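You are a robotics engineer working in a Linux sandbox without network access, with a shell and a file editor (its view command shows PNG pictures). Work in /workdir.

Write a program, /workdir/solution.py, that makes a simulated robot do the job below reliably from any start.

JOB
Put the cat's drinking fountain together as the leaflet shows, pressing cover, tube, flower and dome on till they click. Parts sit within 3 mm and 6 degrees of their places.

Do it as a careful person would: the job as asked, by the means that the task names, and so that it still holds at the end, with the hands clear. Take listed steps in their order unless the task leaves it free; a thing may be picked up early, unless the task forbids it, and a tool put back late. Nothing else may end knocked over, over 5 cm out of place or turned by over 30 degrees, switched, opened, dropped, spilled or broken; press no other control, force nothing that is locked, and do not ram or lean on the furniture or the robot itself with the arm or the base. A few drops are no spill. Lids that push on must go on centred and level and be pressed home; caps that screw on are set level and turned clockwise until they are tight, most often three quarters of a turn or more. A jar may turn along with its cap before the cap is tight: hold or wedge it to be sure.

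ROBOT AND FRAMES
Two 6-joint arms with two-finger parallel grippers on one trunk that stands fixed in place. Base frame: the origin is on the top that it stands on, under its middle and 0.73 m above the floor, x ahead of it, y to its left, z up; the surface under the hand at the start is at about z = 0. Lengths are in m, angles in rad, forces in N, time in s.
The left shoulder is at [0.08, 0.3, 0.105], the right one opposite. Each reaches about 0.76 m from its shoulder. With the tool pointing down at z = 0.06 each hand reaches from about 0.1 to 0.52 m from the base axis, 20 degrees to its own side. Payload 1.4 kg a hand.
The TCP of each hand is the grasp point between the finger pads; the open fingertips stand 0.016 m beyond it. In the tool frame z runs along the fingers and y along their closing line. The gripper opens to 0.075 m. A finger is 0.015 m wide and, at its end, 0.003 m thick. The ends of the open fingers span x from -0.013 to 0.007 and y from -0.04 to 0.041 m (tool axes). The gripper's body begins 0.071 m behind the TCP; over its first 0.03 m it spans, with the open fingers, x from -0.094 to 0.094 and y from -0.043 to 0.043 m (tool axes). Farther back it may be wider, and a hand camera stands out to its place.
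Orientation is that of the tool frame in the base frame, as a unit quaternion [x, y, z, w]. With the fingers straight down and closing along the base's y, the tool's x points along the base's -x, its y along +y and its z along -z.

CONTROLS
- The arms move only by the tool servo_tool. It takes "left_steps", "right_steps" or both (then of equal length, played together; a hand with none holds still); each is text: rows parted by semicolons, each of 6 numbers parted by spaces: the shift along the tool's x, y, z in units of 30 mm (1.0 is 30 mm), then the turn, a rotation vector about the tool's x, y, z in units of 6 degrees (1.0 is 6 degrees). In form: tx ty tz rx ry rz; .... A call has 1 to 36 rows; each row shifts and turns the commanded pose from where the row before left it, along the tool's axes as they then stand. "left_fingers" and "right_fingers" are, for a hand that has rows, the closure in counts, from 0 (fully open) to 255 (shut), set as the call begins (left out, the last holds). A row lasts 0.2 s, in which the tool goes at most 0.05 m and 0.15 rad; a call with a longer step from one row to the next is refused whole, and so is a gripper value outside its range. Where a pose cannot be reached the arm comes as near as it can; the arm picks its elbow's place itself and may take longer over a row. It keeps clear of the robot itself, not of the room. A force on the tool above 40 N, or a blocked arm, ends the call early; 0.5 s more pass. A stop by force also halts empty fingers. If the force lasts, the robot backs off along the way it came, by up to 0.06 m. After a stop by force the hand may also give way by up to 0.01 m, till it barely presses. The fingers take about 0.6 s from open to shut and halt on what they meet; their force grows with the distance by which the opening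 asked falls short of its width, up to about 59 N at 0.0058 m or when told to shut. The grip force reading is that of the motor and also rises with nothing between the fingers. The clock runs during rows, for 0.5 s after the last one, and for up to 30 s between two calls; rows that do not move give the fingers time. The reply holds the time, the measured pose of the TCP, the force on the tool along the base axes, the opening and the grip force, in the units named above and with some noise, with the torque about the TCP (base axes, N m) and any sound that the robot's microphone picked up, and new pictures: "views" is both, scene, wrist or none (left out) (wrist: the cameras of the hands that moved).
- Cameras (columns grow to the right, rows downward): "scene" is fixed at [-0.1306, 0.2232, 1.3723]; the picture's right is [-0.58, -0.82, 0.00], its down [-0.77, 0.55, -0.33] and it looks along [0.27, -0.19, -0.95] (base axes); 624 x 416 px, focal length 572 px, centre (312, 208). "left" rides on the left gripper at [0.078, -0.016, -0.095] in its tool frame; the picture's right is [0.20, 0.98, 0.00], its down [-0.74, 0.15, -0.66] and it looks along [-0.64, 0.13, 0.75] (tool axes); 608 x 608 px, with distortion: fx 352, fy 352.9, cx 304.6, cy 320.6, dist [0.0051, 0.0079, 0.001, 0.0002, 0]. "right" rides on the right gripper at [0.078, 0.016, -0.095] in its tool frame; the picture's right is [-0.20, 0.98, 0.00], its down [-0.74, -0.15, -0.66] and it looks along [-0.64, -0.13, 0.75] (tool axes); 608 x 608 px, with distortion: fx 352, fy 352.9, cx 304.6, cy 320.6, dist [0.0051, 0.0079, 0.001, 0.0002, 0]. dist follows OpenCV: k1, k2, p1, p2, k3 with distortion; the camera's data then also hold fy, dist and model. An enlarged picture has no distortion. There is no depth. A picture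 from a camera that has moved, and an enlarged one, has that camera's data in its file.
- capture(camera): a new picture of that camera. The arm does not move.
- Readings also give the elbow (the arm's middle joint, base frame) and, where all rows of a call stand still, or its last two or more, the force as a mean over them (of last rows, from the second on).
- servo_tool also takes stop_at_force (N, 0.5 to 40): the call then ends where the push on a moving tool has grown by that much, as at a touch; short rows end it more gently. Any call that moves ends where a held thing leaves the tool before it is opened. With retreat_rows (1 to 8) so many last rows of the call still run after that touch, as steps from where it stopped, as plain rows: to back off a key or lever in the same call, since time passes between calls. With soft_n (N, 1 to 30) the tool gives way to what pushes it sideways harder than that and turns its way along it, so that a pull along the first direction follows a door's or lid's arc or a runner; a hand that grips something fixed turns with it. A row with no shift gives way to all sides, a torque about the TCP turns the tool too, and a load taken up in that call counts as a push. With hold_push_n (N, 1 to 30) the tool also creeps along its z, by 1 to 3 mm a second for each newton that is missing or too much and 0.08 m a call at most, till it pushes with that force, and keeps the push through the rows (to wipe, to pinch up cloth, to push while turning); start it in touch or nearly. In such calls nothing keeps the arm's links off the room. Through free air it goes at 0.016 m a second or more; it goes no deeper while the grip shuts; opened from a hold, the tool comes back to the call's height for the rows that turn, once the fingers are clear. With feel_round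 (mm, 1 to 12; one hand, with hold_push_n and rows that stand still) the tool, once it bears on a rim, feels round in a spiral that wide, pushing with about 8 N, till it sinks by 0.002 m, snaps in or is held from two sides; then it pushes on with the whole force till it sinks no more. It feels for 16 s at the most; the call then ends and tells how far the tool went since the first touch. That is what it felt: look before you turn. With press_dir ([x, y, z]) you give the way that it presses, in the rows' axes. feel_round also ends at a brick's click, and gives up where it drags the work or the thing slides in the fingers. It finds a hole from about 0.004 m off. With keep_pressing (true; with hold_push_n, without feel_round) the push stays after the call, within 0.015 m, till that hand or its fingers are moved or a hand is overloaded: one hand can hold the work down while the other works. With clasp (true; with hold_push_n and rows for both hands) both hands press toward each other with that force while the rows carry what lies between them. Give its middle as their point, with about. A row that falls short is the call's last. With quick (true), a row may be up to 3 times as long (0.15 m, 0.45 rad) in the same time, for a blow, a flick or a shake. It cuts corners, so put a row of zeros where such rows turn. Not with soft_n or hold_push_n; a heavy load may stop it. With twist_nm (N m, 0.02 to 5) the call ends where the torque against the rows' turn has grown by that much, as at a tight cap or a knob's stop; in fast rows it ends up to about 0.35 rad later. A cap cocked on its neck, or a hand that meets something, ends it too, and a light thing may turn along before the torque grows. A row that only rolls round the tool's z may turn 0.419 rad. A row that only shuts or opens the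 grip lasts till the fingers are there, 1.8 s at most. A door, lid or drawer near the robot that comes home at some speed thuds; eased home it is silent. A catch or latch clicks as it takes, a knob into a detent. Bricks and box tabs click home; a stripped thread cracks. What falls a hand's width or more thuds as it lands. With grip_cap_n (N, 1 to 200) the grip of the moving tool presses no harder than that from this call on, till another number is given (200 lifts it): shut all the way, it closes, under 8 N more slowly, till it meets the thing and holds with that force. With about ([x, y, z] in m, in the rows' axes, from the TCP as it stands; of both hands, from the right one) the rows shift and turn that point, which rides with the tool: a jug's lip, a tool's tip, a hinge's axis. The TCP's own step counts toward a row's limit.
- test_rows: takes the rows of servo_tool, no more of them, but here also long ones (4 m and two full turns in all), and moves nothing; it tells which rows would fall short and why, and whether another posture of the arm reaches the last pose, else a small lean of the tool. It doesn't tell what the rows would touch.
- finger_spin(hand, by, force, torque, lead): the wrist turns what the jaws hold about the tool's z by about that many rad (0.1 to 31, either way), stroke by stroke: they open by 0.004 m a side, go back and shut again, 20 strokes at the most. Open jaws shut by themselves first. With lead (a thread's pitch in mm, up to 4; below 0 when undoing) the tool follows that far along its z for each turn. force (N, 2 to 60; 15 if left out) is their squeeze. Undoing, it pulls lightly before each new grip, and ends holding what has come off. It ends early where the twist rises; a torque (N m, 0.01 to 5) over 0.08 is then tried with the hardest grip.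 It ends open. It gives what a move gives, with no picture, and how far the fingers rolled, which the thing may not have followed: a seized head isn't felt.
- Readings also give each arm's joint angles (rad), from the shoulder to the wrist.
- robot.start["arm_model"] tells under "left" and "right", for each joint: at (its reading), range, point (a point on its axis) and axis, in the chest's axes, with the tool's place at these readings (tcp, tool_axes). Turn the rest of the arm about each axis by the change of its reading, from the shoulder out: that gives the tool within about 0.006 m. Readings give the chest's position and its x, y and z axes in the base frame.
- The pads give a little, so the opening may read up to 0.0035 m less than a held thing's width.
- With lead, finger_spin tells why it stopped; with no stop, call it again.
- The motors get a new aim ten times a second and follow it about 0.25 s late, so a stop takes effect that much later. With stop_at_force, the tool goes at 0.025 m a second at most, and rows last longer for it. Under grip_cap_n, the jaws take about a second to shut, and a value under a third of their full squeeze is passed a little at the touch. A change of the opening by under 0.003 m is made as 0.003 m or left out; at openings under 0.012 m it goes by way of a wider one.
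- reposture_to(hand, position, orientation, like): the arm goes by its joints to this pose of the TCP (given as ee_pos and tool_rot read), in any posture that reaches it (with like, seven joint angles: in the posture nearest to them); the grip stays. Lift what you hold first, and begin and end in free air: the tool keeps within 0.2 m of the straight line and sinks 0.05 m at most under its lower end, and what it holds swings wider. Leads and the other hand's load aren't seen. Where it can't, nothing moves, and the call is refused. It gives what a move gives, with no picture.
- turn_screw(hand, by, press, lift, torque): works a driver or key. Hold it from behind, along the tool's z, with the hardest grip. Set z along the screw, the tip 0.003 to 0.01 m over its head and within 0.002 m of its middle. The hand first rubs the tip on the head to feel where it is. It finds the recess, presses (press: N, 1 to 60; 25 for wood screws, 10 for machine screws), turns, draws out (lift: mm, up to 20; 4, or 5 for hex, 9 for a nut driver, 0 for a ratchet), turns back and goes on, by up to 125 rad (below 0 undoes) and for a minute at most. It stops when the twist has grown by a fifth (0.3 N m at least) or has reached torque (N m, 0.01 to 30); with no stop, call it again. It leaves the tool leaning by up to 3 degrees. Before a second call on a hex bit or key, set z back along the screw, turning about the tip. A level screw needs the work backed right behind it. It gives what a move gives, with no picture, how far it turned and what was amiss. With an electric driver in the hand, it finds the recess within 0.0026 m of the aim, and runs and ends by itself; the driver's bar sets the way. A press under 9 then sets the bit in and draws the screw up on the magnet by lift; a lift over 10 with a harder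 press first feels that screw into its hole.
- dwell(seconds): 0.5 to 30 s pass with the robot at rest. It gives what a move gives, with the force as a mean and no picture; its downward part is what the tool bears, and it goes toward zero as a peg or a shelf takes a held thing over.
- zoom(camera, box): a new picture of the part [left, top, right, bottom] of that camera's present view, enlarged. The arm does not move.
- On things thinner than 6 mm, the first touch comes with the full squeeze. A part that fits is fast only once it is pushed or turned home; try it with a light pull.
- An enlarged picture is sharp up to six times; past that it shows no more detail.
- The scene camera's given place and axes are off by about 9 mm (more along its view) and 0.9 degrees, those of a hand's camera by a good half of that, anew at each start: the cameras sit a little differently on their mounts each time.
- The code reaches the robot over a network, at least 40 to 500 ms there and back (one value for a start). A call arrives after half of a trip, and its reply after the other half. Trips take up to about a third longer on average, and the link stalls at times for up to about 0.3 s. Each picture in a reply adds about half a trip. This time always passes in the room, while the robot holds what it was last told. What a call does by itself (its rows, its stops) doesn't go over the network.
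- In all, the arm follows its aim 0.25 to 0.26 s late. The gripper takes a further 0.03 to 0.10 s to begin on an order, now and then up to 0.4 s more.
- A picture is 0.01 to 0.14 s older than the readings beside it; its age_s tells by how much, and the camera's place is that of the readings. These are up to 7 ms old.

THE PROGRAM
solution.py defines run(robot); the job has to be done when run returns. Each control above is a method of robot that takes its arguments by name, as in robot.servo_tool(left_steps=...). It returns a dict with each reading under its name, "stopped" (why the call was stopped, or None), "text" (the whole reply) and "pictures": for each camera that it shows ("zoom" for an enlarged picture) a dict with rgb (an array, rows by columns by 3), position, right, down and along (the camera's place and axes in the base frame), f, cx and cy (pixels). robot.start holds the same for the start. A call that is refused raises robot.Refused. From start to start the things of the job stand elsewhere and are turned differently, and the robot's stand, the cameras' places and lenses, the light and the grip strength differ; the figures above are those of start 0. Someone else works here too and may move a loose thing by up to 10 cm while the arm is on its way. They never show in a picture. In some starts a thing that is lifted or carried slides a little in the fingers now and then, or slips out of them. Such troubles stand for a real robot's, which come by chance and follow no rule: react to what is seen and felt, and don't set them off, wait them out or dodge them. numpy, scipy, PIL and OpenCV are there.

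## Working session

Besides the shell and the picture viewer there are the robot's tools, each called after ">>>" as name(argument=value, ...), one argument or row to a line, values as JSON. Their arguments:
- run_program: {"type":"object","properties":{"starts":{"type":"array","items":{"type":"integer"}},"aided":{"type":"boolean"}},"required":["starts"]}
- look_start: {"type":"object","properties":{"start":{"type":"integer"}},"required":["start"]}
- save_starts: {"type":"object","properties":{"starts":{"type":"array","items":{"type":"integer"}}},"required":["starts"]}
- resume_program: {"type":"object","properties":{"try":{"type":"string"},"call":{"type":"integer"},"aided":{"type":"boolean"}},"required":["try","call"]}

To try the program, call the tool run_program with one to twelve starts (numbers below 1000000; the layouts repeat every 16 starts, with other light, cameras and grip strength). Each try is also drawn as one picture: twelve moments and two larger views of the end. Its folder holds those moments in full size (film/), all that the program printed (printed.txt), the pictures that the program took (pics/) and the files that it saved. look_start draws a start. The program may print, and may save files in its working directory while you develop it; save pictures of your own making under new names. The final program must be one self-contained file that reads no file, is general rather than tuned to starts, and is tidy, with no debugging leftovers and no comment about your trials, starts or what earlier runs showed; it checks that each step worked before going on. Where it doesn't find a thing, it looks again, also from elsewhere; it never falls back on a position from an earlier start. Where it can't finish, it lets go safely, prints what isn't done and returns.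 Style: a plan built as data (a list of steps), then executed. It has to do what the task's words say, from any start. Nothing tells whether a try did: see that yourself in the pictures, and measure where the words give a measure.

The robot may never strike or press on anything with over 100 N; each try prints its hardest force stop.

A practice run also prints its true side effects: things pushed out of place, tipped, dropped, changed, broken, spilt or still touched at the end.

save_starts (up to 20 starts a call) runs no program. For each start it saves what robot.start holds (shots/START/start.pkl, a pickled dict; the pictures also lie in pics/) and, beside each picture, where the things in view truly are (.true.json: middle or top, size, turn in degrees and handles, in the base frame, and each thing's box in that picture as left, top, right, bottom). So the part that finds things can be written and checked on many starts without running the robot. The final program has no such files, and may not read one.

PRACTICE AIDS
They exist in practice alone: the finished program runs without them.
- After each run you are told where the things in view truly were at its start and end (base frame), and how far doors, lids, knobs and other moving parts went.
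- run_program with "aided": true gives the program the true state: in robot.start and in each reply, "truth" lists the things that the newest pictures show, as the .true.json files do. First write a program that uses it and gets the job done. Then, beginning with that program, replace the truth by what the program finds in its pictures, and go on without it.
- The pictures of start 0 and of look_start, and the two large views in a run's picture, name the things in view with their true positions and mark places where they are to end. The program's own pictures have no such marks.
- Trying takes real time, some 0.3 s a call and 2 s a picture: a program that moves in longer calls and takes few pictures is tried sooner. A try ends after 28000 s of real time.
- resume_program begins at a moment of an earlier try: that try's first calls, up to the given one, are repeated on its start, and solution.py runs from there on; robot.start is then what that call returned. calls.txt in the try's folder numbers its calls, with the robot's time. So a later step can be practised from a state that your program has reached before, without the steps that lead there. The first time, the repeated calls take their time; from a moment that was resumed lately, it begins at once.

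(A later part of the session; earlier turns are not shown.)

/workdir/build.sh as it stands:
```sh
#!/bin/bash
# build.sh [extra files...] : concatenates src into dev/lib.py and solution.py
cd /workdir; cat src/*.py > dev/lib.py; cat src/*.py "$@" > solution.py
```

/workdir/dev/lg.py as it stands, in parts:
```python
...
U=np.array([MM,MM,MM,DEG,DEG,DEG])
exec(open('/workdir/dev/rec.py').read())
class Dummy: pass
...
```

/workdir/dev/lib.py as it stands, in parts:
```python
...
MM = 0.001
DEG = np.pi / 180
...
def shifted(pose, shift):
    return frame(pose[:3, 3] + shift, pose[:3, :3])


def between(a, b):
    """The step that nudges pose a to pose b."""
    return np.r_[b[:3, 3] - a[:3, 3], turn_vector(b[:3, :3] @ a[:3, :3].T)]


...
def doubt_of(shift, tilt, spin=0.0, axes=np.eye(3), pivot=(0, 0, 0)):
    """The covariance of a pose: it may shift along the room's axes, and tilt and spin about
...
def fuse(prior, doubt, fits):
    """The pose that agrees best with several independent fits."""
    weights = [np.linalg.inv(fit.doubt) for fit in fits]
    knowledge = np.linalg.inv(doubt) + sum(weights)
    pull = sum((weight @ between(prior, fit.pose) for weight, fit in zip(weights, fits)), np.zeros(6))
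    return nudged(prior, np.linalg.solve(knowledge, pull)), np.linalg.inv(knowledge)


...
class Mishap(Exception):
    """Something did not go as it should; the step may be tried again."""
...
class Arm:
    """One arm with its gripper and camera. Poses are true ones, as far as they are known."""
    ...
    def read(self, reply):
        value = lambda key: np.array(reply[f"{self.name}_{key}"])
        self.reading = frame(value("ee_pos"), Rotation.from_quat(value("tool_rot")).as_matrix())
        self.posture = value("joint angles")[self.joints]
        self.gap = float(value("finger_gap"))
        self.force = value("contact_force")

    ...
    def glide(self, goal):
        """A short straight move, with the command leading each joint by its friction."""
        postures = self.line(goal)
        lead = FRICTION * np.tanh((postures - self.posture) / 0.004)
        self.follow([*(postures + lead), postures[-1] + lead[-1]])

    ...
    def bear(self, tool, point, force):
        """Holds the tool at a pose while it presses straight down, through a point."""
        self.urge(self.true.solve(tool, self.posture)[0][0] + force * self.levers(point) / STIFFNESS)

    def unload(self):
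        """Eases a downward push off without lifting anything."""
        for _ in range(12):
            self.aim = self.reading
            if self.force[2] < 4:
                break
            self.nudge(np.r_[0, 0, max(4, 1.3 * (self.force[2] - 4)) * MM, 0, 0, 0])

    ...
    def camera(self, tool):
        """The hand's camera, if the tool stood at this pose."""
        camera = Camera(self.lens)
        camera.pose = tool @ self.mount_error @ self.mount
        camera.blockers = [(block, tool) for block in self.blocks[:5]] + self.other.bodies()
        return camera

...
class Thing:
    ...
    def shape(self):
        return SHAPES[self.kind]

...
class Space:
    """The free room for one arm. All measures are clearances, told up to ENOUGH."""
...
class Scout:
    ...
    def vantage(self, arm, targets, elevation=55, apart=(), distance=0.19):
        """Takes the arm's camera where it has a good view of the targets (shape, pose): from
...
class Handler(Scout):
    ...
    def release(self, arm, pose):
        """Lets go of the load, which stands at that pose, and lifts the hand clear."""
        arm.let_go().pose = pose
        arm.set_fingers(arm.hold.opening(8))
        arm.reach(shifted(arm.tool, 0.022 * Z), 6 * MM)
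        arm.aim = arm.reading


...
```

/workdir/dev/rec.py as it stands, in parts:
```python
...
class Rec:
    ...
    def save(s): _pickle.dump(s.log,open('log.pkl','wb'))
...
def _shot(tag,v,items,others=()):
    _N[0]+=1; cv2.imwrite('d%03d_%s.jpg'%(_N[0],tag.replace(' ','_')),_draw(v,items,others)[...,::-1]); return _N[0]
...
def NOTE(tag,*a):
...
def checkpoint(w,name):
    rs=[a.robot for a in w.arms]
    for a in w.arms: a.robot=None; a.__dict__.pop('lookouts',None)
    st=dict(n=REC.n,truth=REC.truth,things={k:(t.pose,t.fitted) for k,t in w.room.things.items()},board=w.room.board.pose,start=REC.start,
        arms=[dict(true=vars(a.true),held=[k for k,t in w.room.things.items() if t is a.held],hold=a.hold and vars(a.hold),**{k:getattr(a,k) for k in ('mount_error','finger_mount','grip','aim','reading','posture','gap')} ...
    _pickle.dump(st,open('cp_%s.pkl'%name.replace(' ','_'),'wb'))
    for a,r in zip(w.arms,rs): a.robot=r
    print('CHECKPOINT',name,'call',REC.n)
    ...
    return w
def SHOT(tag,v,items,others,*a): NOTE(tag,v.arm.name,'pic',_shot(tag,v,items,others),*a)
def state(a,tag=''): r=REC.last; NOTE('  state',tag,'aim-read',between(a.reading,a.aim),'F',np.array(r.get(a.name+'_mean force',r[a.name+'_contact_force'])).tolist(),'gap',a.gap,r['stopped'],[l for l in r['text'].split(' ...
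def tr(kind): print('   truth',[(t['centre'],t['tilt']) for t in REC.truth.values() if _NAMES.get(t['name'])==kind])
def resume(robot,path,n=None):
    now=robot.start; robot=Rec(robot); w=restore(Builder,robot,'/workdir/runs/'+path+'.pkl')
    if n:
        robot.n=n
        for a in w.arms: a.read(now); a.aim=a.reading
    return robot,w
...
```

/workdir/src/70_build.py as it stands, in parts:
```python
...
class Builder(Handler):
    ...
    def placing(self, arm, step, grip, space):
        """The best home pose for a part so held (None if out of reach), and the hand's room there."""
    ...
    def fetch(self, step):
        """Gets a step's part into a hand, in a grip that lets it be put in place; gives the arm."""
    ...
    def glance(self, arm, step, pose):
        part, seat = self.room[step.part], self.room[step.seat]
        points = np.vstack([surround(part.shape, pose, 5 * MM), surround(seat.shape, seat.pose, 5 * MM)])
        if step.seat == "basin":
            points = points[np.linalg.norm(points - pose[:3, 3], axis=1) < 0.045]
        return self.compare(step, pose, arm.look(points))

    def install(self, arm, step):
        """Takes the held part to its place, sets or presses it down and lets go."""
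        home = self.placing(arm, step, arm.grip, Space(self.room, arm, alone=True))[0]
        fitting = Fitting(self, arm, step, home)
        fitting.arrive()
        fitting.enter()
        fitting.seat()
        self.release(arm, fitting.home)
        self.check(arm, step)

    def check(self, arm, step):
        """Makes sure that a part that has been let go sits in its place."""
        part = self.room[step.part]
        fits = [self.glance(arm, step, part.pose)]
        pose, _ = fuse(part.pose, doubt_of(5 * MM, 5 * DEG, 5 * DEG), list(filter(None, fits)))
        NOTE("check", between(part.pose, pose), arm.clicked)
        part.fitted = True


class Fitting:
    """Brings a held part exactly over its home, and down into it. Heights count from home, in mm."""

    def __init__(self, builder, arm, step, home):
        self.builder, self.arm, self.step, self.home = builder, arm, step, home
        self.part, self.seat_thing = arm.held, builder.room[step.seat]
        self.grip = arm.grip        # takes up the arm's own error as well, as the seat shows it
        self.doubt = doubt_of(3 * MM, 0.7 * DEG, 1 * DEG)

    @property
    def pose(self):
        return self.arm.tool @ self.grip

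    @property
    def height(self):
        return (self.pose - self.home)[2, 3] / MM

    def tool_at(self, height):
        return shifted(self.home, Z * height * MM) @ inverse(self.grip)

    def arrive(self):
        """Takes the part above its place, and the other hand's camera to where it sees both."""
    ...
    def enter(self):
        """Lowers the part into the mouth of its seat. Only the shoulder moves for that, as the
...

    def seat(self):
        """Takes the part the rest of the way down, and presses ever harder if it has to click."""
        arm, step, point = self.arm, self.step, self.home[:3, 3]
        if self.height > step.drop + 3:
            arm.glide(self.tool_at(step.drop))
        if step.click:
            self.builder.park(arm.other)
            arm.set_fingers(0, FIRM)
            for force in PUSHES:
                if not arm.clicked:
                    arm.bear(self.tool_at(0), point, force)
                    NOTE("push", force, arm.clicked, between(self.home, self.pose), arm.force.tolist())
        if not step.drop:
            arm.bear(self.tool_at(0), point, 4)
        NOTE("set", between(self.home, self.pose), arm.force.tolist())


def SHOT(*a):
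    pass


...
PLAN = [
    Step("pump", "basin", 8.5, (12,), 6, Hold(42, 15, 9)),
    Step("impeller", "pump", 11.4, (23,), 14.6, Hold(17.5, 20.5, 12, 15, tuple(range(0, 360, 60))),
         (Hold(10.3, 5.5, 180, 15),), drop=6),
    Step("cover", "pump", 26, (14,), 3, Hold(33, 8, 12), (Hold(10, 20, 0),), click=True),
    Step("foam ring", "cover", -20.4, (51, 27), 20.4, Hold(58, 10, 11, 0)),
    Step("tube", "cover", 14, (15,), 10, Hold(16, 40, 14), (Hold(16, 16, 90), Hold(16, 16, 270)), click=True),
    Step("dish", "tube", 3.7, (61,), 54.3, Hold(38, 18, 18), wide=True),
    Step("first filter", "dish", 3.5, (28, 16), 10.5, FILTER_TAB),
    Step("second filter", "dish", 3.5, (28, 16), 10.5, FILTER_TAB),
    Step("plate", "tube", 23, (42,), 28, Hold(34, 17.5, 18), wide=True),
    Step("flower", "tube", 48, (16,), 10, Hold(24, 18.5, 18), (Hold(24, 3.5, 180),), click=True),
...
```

```bash
cd /workdir
python - <<'E'
p='/workdir/src/70_build.py'; s=open(p).read()
a=s.index('    def install('); b=s.index('class Fitting:')
s=s[:a]+'''    def install(self, arm, step):
        """Takes the held part to its place, sets or presses it down and lets go."""
        home = self.placing(arm, step, arm.grip, Space(self.room, arm, alone=True))[0]
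        fitting = Fitting(self, arm, step, home)
        fitting.arrive()
        try:
            fitting.enter()
            fitting.put_down()
        except Mishap:
            fitting.withdraw()
            raise
        self.release(arm, fitting.home)
        self.check(arm, step)

    def check(self, arm, step):
        """Makes sure that a part that has been let go sits in its place."""
        part, fits, eyes = self.room[step.part], [], []
        for again in range(3):
            if again:
                self.vantage(arm, [(part.shape, part.pose)], 55, eyes, 0.17 + part.shape.radius)
            eyes.append(arm.camera(arm.tool).eye)
            fits += filter(None, [self.glance(arm, step, part.pose)])
            pose, _ = fuse(part.pose, doubt_of(5 * MM, 5 * DEG, 5 * DEG), fits)
            miss = between(part.pose, pose)
            NOTE("check", miss, arm.clicked)
            if fits and np.linalg.norm(miss[:3]) < 2.4 * MM and np.linalg.norm(miss[3:5]) < 3.5 * DEG:
                part.fitted = True
                return
        part.pose = pose
        raise Mishap(f"the {step.part} does not sit in its place")

    def build(self, step):
        """Does one step, trying again after a mishap; tells whether it was done."""
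        for arm in self.arms:
            arm.failures = []
        for _ in range(5):
            try:
                self.install(self.fetch(step), step)
                return True
            except Mishap as mishap:
                print(f"{step.part}: {mishap}")
        return False


'''+s[b:]
s=s.replace("def seat(self):","def put_down(self):").replace("self.seat_thing","self.seat")
s=s.replace('''        if not step.drop:
            arm.bear(self.tool_at(0), point, 4)
        NOTE("set", between(self.home, self.pose), arm.force.tolist())
''','''            if not arm.clicked:
                raise Mishap(f"the {step.part} does not click")
        if not step.drop:
            arm.bear(self.tool_at(0), point, 4)
        NOTE("set", between(self.home, self.pose), arm.force.tolist())

    def withdraw(self):
        """Lifts the hand straight off the fountain."""
        self.arm.unload()
        self.arm.glide(shifted(self.arm.tool, Z * max(self.step.hovers[0] - self.height, 0) * MM))
''')
s=s.replace('"tube", 3.7, (61,), 54.3,','"tube", 1.5, (62,), 56.5,').replace('"tube", 23, (42,), 28,','"tube", 20.8, (43,), 30.2,')
open(p,'w').write(s)
p='/workdir/dev/rec.py'; s=open(p).read()
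s=s.replace("def SHOT(tag,v,items,others,*a): NOTE(tag,v.arm.name,'pic',_shot(tag,v,items,others),*a)","def SHOT(tag,v,items,others,s1,n1,s2,n2,*a): NOTE(tag,v.arm.name[0],'pic',_shot(tag,v,items,others),'%.2f/%d %.2f/%d'%(s1,n1,s2,n2),*a)")
s+='''
def go(w,first,last=99):
    for step in PLAN[first:last]:
        t=_time.time(); ok=w.build(step); print('STEP',step.part,ok,'real %.0f'%(_time.time()-t)); tr(w.room[step.part].kind); checkpoint(w,step.part)
        if not ok: break
'''
open(p,'w').write(s)
E
cat > dev/x4.py <<'E'
def run(robot):
    robot,w=resume(robot,'033_start1/cp_tube')
    try: go(w,5)
    finally: robot.save()
E
./build.sh dev/rec.py dev/x4.py
```

```text
(no output)
```

>>> resume_program(
  try="033_start1",
  call=458,
  aided=true,
)

```text
start 1: the program ran to its end; ended at 1449 s after 366 calls; force stops 0; side effects: wf flower is still touched; picture: runs/034_start1/film.png
truly, at the start (base frame, m): cordless pump middle [0.263, 0.215, 0.024], turned 132.0 degrees; impeller middle [0.241, -0.109, 0.021], turned 37.0 degrees; foam ring middle [0.106, -0.119, 0.01], turned 18.0 degrees; filter dish middle [0.449, 0.222, 0.022], turned -22.0 degrees; carbon filter middle [0.243, 0.307, 0.019], turned 90.0 degrees; carbon filter middle [0.243, -0.337, 0.019], turned -90.0 degrees; drinking plate middle [0.4, -0.225, 0.021], turned -90.0 degrees; impeller cover middle [0.154, -0.246, 0.018], turned 13.0 degrees; riser tube middle [0.129, 0.225, 0.008], turned -100.0 degrees; flower spout middle [0.094, 0.08, 0.013], turned 105.0 degrees; flower dome middle [0.275, -0.22, 0.018], turned 74.0 degrees; fountain leaflet middle [0.632, -0.186, 0.133], turned -91.0 degrees; fountain basin middle [0.375, -0.015, 0.047],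 turned -90.0 degrees; drying board middle [0.33, -0.015, 0.012], turned -90.0 degrees; linen napkin middle [0.568, -0.602, 0.131], its own corners [[0.735, -0.441, 0.132], [0.431, -0.437, 0.134], [0.413, -0.744, 0.131], [0.718, -0.749, 0.131]], 100% lying open; badge stand leaflet middle [0.175, -0.309, -0.207], turned -180.0 degrees
truly, at the end (base frame, m): cordless pump middle [0.374, -0.017, 0.042], turned 92.0 degrees; foam ring middle [0.374, -0.016, 0.033], turned 142.0 degrees; filter dish middle [0.375, -0.016, 0.08], turned -81.0 degrees; carbon filter middle [0.37, 0.02, 0.081], turned 98.0 degrees; drinking plate middle [0.374, -0.016, 0.097], turned -150.0 degrees; impeller cover middle [0.374, -0.017, 0.065], turned -85.0 degrees; riser tube middle [0.375, -0.017, 0.097], turned 8.0 degrees; flower spout middle [0.375, -0.016, 0.131], turned 100.0 degrees; flower dome middle [0.275, -0.22, 0.018], turned 74.0 degrees; fountain basin middle [0.375, -0.015, 0.047], turned -90.0 degrees; drying board middle [0.33, -0.015, 0.012], turned -90.0 degrees; fountain leaflet middle [0.632, -0.186, 0.133], turned -91.0 degrees
. 0. 0. 0.] to home [-0.7  0.1 15.3 -0.5 -0.4 -0.1]
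#763 t1345 miss [ 0.5  0.1  0.7 -0.1 -0.2 -0. ]
#764 t1347 entered [-0.   0.1  7.2  0.3  0.3 -0. ] [-3.9, 4.6, -0.8]
#765 t1347 compare r pic 81 0.57/210 0.32/6 [ 1.1 -0.2 -0. ] [ 1.  -0.7  0.3  0.4 -0.6 -0.1]
#766 t1347 compare l pic 82 0.44/256 0.00/0 [0. 0. 0.] [-1.2  0.7  2.1 -0.8  0.4 -0.5]
#766 t1347 measure [0. 0. 0. 0. 0. 0.] to home [-0.   0.1  7.2  0.3  0.3 -0. ]
#771 t1358 push 8 False [-1.3  1.3 -0.   0.2 -0.1  0. ] [0.2, 0.3, 8.5]
#772 t1359 push 13 False [-1.6  1.3 -1.3  0.2  0.1  0. ] [-3.2, 3.3, 8.8]
#773 t1360 push 18 False [-2.1  1.6 -2.5  0.5  0.4 -0.1] [-2.7, 3.8, 14.6]
#774 t1362 push 23 True [-2.6  2.2 -4.4  0.7  0.6 -0.1] [-1.6, 1.5, 20.1]
#775 t1364 set [-0.3  1.3 -0.5  0.1  0.1 -0. ] [-4.5, 3.8, -0.5]
#778 t1368 compare l pic 83 0.53/313 0.00/0 [0. 0. 0.] [ 0.   1.5  2.2 -0.4 -0.3  0.1]
#778 t1368 check [0. 0. 0. 0. 0. 0.] True
#781 t1373 compare l pic 84 0.54/350 0.00/0 [0. 0. 0.] [-1.  -0.1  2.  -0.2 -0.5 -0. ]
#781 t1373 check [0. 0. 0. 0. 0. 0.] True
#784 t1380 compare l pic 85 0.57/348 0.00/0 [0. 0. 0.] [ 0.6  0.5  2.7 -0.3  0.  -0.1]
#784 t1380 check [0. 0. 0. 0. 0. 0.] True
flower: the flower does not sit in its place
#790 t1392 inspect flower sup 0.53 n295 err[-0.8  0.9  0. ] tilt 0.3/0 pic 86
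#798 t1410 take flower sup 0.60 n317 err[-0.7 -0.2 -0.2] tilt 0.3/0 pic 87 [ 0.1 -1.2 -0.2 -0.3 -0.3 -0.3]
#803 t1418 reached [ 0.   0.3 -0.  -0.   0.  -0.2]
#804 t1421 gap 0.0229
#806 t1422 grip flower sup 0.54 n251 err[ 0.1 -0.7  0.5] tilt 1.8/2 pic 88 [ 0.3 -0.4 -0.4  0.4  0.   0.2]
#809 t1424 grip flower sup 0.52 n254 err[ 0.2 -0.4  0. ] tilt 1.4/2 pic 89 [0.3 0.1 0.4 0.1 0.1 0. ]
#815 t1436 compare l pic 90 0.58/210 0.20/47 [-2.7 -5.4  0.3] [-4.5 -6.5  0.6 -0.6  0.4  0.1]
#816 t1436 compare r pic 91 0.53/254 0.27/7 [-0.  0.  0.] [-0.1  0.2 -0.   0.2  0.2  0.3]
#816 t1436 measure [0. 0. 0. 0. 0. 0.] to home [ 0.3 -0.5 13.3 -0.1  0.2  0. ]
flower: the flower and its seat cannot be seen
#819 t1438 grip flower sup 0.55 n256 err[-1.2  0.6  0.4] tilt 0.6/1 pic 92 [ 0.   0.3 -0.1 -0.1 -0.  -0.1]
#823 t1448 compare l pic 93 0.57/195 0.00/10 [ 0. -0.  0.] [ 1.1 -1.   0.1 -0.2  0.3  0.3]
#824 t1448 compare r pic 94 0.54/256 0.00/0 [0. 0. 0.] [-0.1 -0.  -0.2  0.1  0.   0.1]
#824 t1448 measure [0. 0. 0. 0. 0. 0.] to home [-0.6 -0.3 13.  -0.3  0.3 -0.2]
flower: the flower and its seat cannot be seen
STEP flower False real 589
   truth [([0.375, -0.016, 0.131], 1)]
CHECKPOINT flower call 824
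```

```bash
cd /workdir; grep -v compare runs/034_start1/printed.txt | cut -c1-150 | head -70
```

```text
#464 t815 inspect dish sup 0.74 n437 err[ 0.8 -1.   0.1] tilt 0.1/0 pic 1
#469 t824 take dish sup 0.71 n399 err[ 1.3  0.2 -0.1] tilt 0.3/0 pic 2 [ 0.6  1.2 -0.1 -0.3 -0.1  1.3]
#475 t833 reached [-0.2  0.5  0.9  0.1 -0.1  0.1]
#476 t836 gap 0.0371
#478 t837 grip dish sup 0.71 n330 err[0.9 0.1 1.1] tilt 0.7/1 pic 3 [-1.1 -0.3 -0.9 -0.2 -0.2 -0.1]
#483 t859 grip dish sup 0.73 n333 err[-1.  -1.3  1.4] tilt 0.4/1 pic 4 [ 0.1  0.9  0.4  0.2 -0.1  0.8]
#487 t867 measure [-0.   0.3 -2.2  0.4  0.  -0.6] to home [ 1.6  1.6 61.1  0.5  0.1 -0.5]
#490 t875 measure [-0.3 -1.3  0.9  0.  -0.   0. ] to home [ 1.6  0.  62.1  0.6 -0.1  0.1]
#493 t880 measure [ 0.5  0.6 -0.8  0.1  0.   0.1] to home [ 0.7  0.3 59.9 -0.3 -0.5  0. ]
#493 t880 miss [-0.9 -0.2  2.1 -0.2 -0.  -0. ]
#495 t883 measure [ 0.5 -0.1 -0.2  0.  -0.  -0. ] to home [ 0.3  0.5 61.2 -0.5 -0.4  0.3]
#495 t883 miss [-0.5 -0.4  0.8 -0.1 -0.2 -0. ]
#496 t885 entered [ 0.1  0.5 51.8  0.6  0.6 -0.1] [-5.6, 3.8, -4.1]
#497 t885 measure [ 0.8  0.   0.5 -0.1 -0.   0.1] to home [ 0.9  0.5 52.4  0.6  0.5 -0.1]
#499 t888 set [ 0.2  0.3 -0.5  0.3  0.1  0.1] [3.3, -3.0, 3.0]
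#502 t892 check [-0.8 -0.4  0.4 -0.3  0.  -0.2] False
STEP dish True real 205
   truth [([0.374, -0.015, 0.072], 0)]
CHECKPOINT dish call 502
#508 t903 inspect filter sup 0.53 n153 err[ 0.3 -0.   2.1] tilt 1.3/0 pic 11
#518 t918 take filter sup 0.65 n131 err[ 0.8 -0.4  1.3] tilt 0.8/0 pic 12 [ 0.5 -0.2 -0.7  0.9 -0.6 -0.1]
#522 t925 reached [-0.3  0.3  0.9 -0.1 -0.1 -0.2]
#523 t928 gap 0.0032
#525 t929 grip filter sup 0.61 n101 err[ 0.4 -0.6  2.2] tilt 0.9/0 pic 13 [ 0.3  0.6 -2.   0.7  0.9 -0.4]
#528 t936 grip filter sup 0.53 n102 err[-1.   1.7  3.8] tilt 1.2/1 pic 14 [-0.3 -0.3 -0.9  0.3 -0.7  0.1]
#533 t943 measure [ 1.5 -1.1 -1.8 -0.6  0.1 -0.1] to home [ 0.4 -1.1 28.8 -0.5 -0.2  0.1]
#538 t951 measure [-0.4  0.1 -0.6 -0.   0.   0.1] to home [-0.3  0.1 27.  -0.2 -0.1 -0. ]
#538 t951 miss [ 0.3 -0.1  1.   0.2  0.1  0. ]
#546 t966 measure [ 1.  -0.2  2.3  1.1  0.2 -0. ] to home [ 2.   1.9 22.1  2.3 -1.1 -0.2]
#546 t966 miss [-1.7 -1.6 -6.1 -1.8  0.5  0.2]
#554 t980 measure [ 1.  -0.4 -1.8 -0.8 -0.3 -0.1] to home [-0.2 -1.3  2.7 -1.9 -0.1 -0.2]
#554 t980 miss [ 0.5  1.6 13.3  2.4 -0.5  0.2]
#562 t996 measure [-0.6 -1.4 -1.  -0.5 -0.1  0.1] to home [-1.6 -1.4 16.   0.  -0.6  0.2]
#562 t996 miss [ 1.9  1.6  0.   0.4 -0.1 -0.2]
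#566 t1001 measure [-1.1 -0.6  1.   1.2 -0.1  0.1] to home [-0.7  0.2 16.2  1.8 -0.5  0. ]
#566 t1001 miss [ 1.   0.1 -0.2 -1.3 -0.2 -0. ]
#567 t1003 entered [-1.4 -0.7  6.   0.9  0.7 -0. ] [-1.3, -1.7, 0.3]
#569 t1003 measure [ 0.3  0.9  0.7  0.8 -0.2  0.4] to home [-1.   0.2  6.7  1.7  0.5  0.4]
#571 t1006 set [-0.4 -0.3  3.5  0.3 -0.2  0.1] [0.6, -0.7, 3.7]
#574 t1009 check [-2.5 -1.4  5.2  0.4 -0.4 -0.7] False
#577 t1015 check [ 0.2 -1.1  1.5  1.8 -0.  -0.4] False
STEP first filter True real 443
   truth [([0.243, 0.307, 0.019], 0), ([0.381, -0.052, 0.073], 0)]
CHECKPOINT first filter call 577
#583 t1031 inspect filter sup 0.53 n148 err[-2.6  1.2  1.4] tilt 0.7/0 pic 31
#593 t1047 take filter sup 0.59 n133 err[-0.8  0.8  1.4] tilt 1.3/0 pic 32 [ 2.2 -0.3 -0.   0.6 -1.9  0.4]
#596 t1052 reached [-0.6  0.1  0.5  0.1  0.1  0. ]
#597 t1055 gap 0.0032
#599 t1056 grip filter sup 0.62 n101 err[-0.1  0.3  2.1] tilt 1.0/0 pic 33 [-0.7 -0.7 -1.3 -0.5  0.5 -0.3]
#602 t1063 grip filter sup 0.55 n98 err[-0.8 -1.7  3.5] tilt 2.0/1 pic 34 [-0.  -0.2 -0.   0.7  2.1  0. ]
#607 t1070 measure [ 2.7 -1.1 -2.2  1.1 -1.1  0.4] to home [ 3.  -1.1 24.3  1.5 -1.   0.3]
#615 t1086 measure [ 0.2  0.3  0.   0.4 -0.3 -0.1] to home [-0.4 -0.3 27.9  0.4 -0.1 -0.2]
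#615 t1086 miss [ 0.4  0.3  0.1 -0.4  0.1  0.2]
#623 t1101 measure [-0.2 -0.2  3.8 -1.5  0.1 -0.5] to home [ 0.1 -1.8 23.2 -2.7 -0.6 -0.5]
#623 t1101 miss [ 0.2  1.5 -7.2  2.2  0.   0.5]
#631 t1116 measure [-1.4 -0.4  0.6 -0.5 -0.3 -0.1] to home [-1.9  1.1  4.8  0.4 -0.2 -0.3]
#631 t1116 miss [ 2.1 -1.4 11.2 -0.9 -0.5  0.3]
#639 t1131 measure [-0.3 -0.1 -2.2  0.4  0.1  0.4] to home [ 0.5  0.3 14.7 -0.3 -0.5  0.5]
#639 t1131 miss [-0.3 -0.6  1.3 -0.3 -0.2 -0.5]
#640 t1134 entered [-0.2  0.7  6.3  0.6  0.4  0.4] [-0.9, 0.3, 1.0]
#642 t1134 measure [-0.1  0.6 -0.4  0.1 -0.2  0.3] to home [-0.3  1.2  5.9  0.7  0.2  0.7]
#644 t1137 set [ 0.3 -0.5  2.7 -0.2 -0.3 -0. ] [-4.4, 2.8, 0.5]
#647 t1140 check [-0.1 -0.5  2.   0.9 -2.2  0.4] False
STEP second filter True real 409
   truth [([0.37, 0.021, 0.073], 0), ([0.382, -0.051, 0.073], 0)]
CHECKPOINT second filter call 647
#653 t1149 inspect plate sup 0.79 n204 err[-0.2 -2.1  0.6] tilt 0.1/0 pic 48
#658 t1160 take plate sup 0.78 n151 err[-0.2 -1.2  1.1] tilt 0.2/0 pic 49 [-0.1  1.   0.5  0.2  0.1 -0. ]
#663 t1167 reached [ 1.2 -0.4  1.2 -0.  -0.1 -0. ]
#664 t1170 gap 0.0331
```

```bash
cd /workdir && ls && wc -l src/* dev/*.py
```

```text
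all.txt
build.sh
dev
pics
runs
shots
solution.py
src
start0
    82 src/00_head.py
   150 src/10_shape.py
    48 src/15_parts.py
   142 src/20_view.py
   115 src/25_fit.py
   382 src/30_arm.py
   185 src/40_find.py
   169 src/45_room.py
   110 src/50_space.py
   174 src/55_scout.py
   243 src/60_handle.py
   319 src/70_build.py
    15 dev/base.py
    38 dev/cal.py
    32 dev/exp.py
    49 dev/geo.py
    29 dev/kin.py
    23 dev/lg.py
  2119 dev/lib.py
    10 dev/mont.py
    77 dev/rec.py
    37 dev/rep.py
     8 dev/show.py
    18 dev/syn.py
    20 dev/t1.py
    37 dev/t10.py
    38 dev/t11.py
    24 dev/t11b.py
     8 dev/t12.py
     9 dev/t13.py
    21 dev/t14.py
    31 dev/t15.py
    14 dev/t16.py
    13 dev/t17.py
    34 dev/t18.py
     6 dev/t19.py
    13 dev/t2.py
    11 dev/t20.py
     8 dev/t21.py
    18 dev/t22.py
    11 dev/t23.py
    27 dev/t24.py
    16 dev/t25.py
    21 dev/t26.py
    22 dev/t27.py
    19 dev/t28.py
     9 dev/t29.py
    13 dev/t3.py
    13 dev/t30.py
    55 dev/t4.py
    13 dev/t5.py
    16 dev/t6.py
     8 dev/t7.py
    17 dev/t8.py
    36 dev/t9.py
    21 dev/x1.py
    12 dev/x2.py
    24 dev/x3.py
     4 dev/x4.py
  5236 total
```

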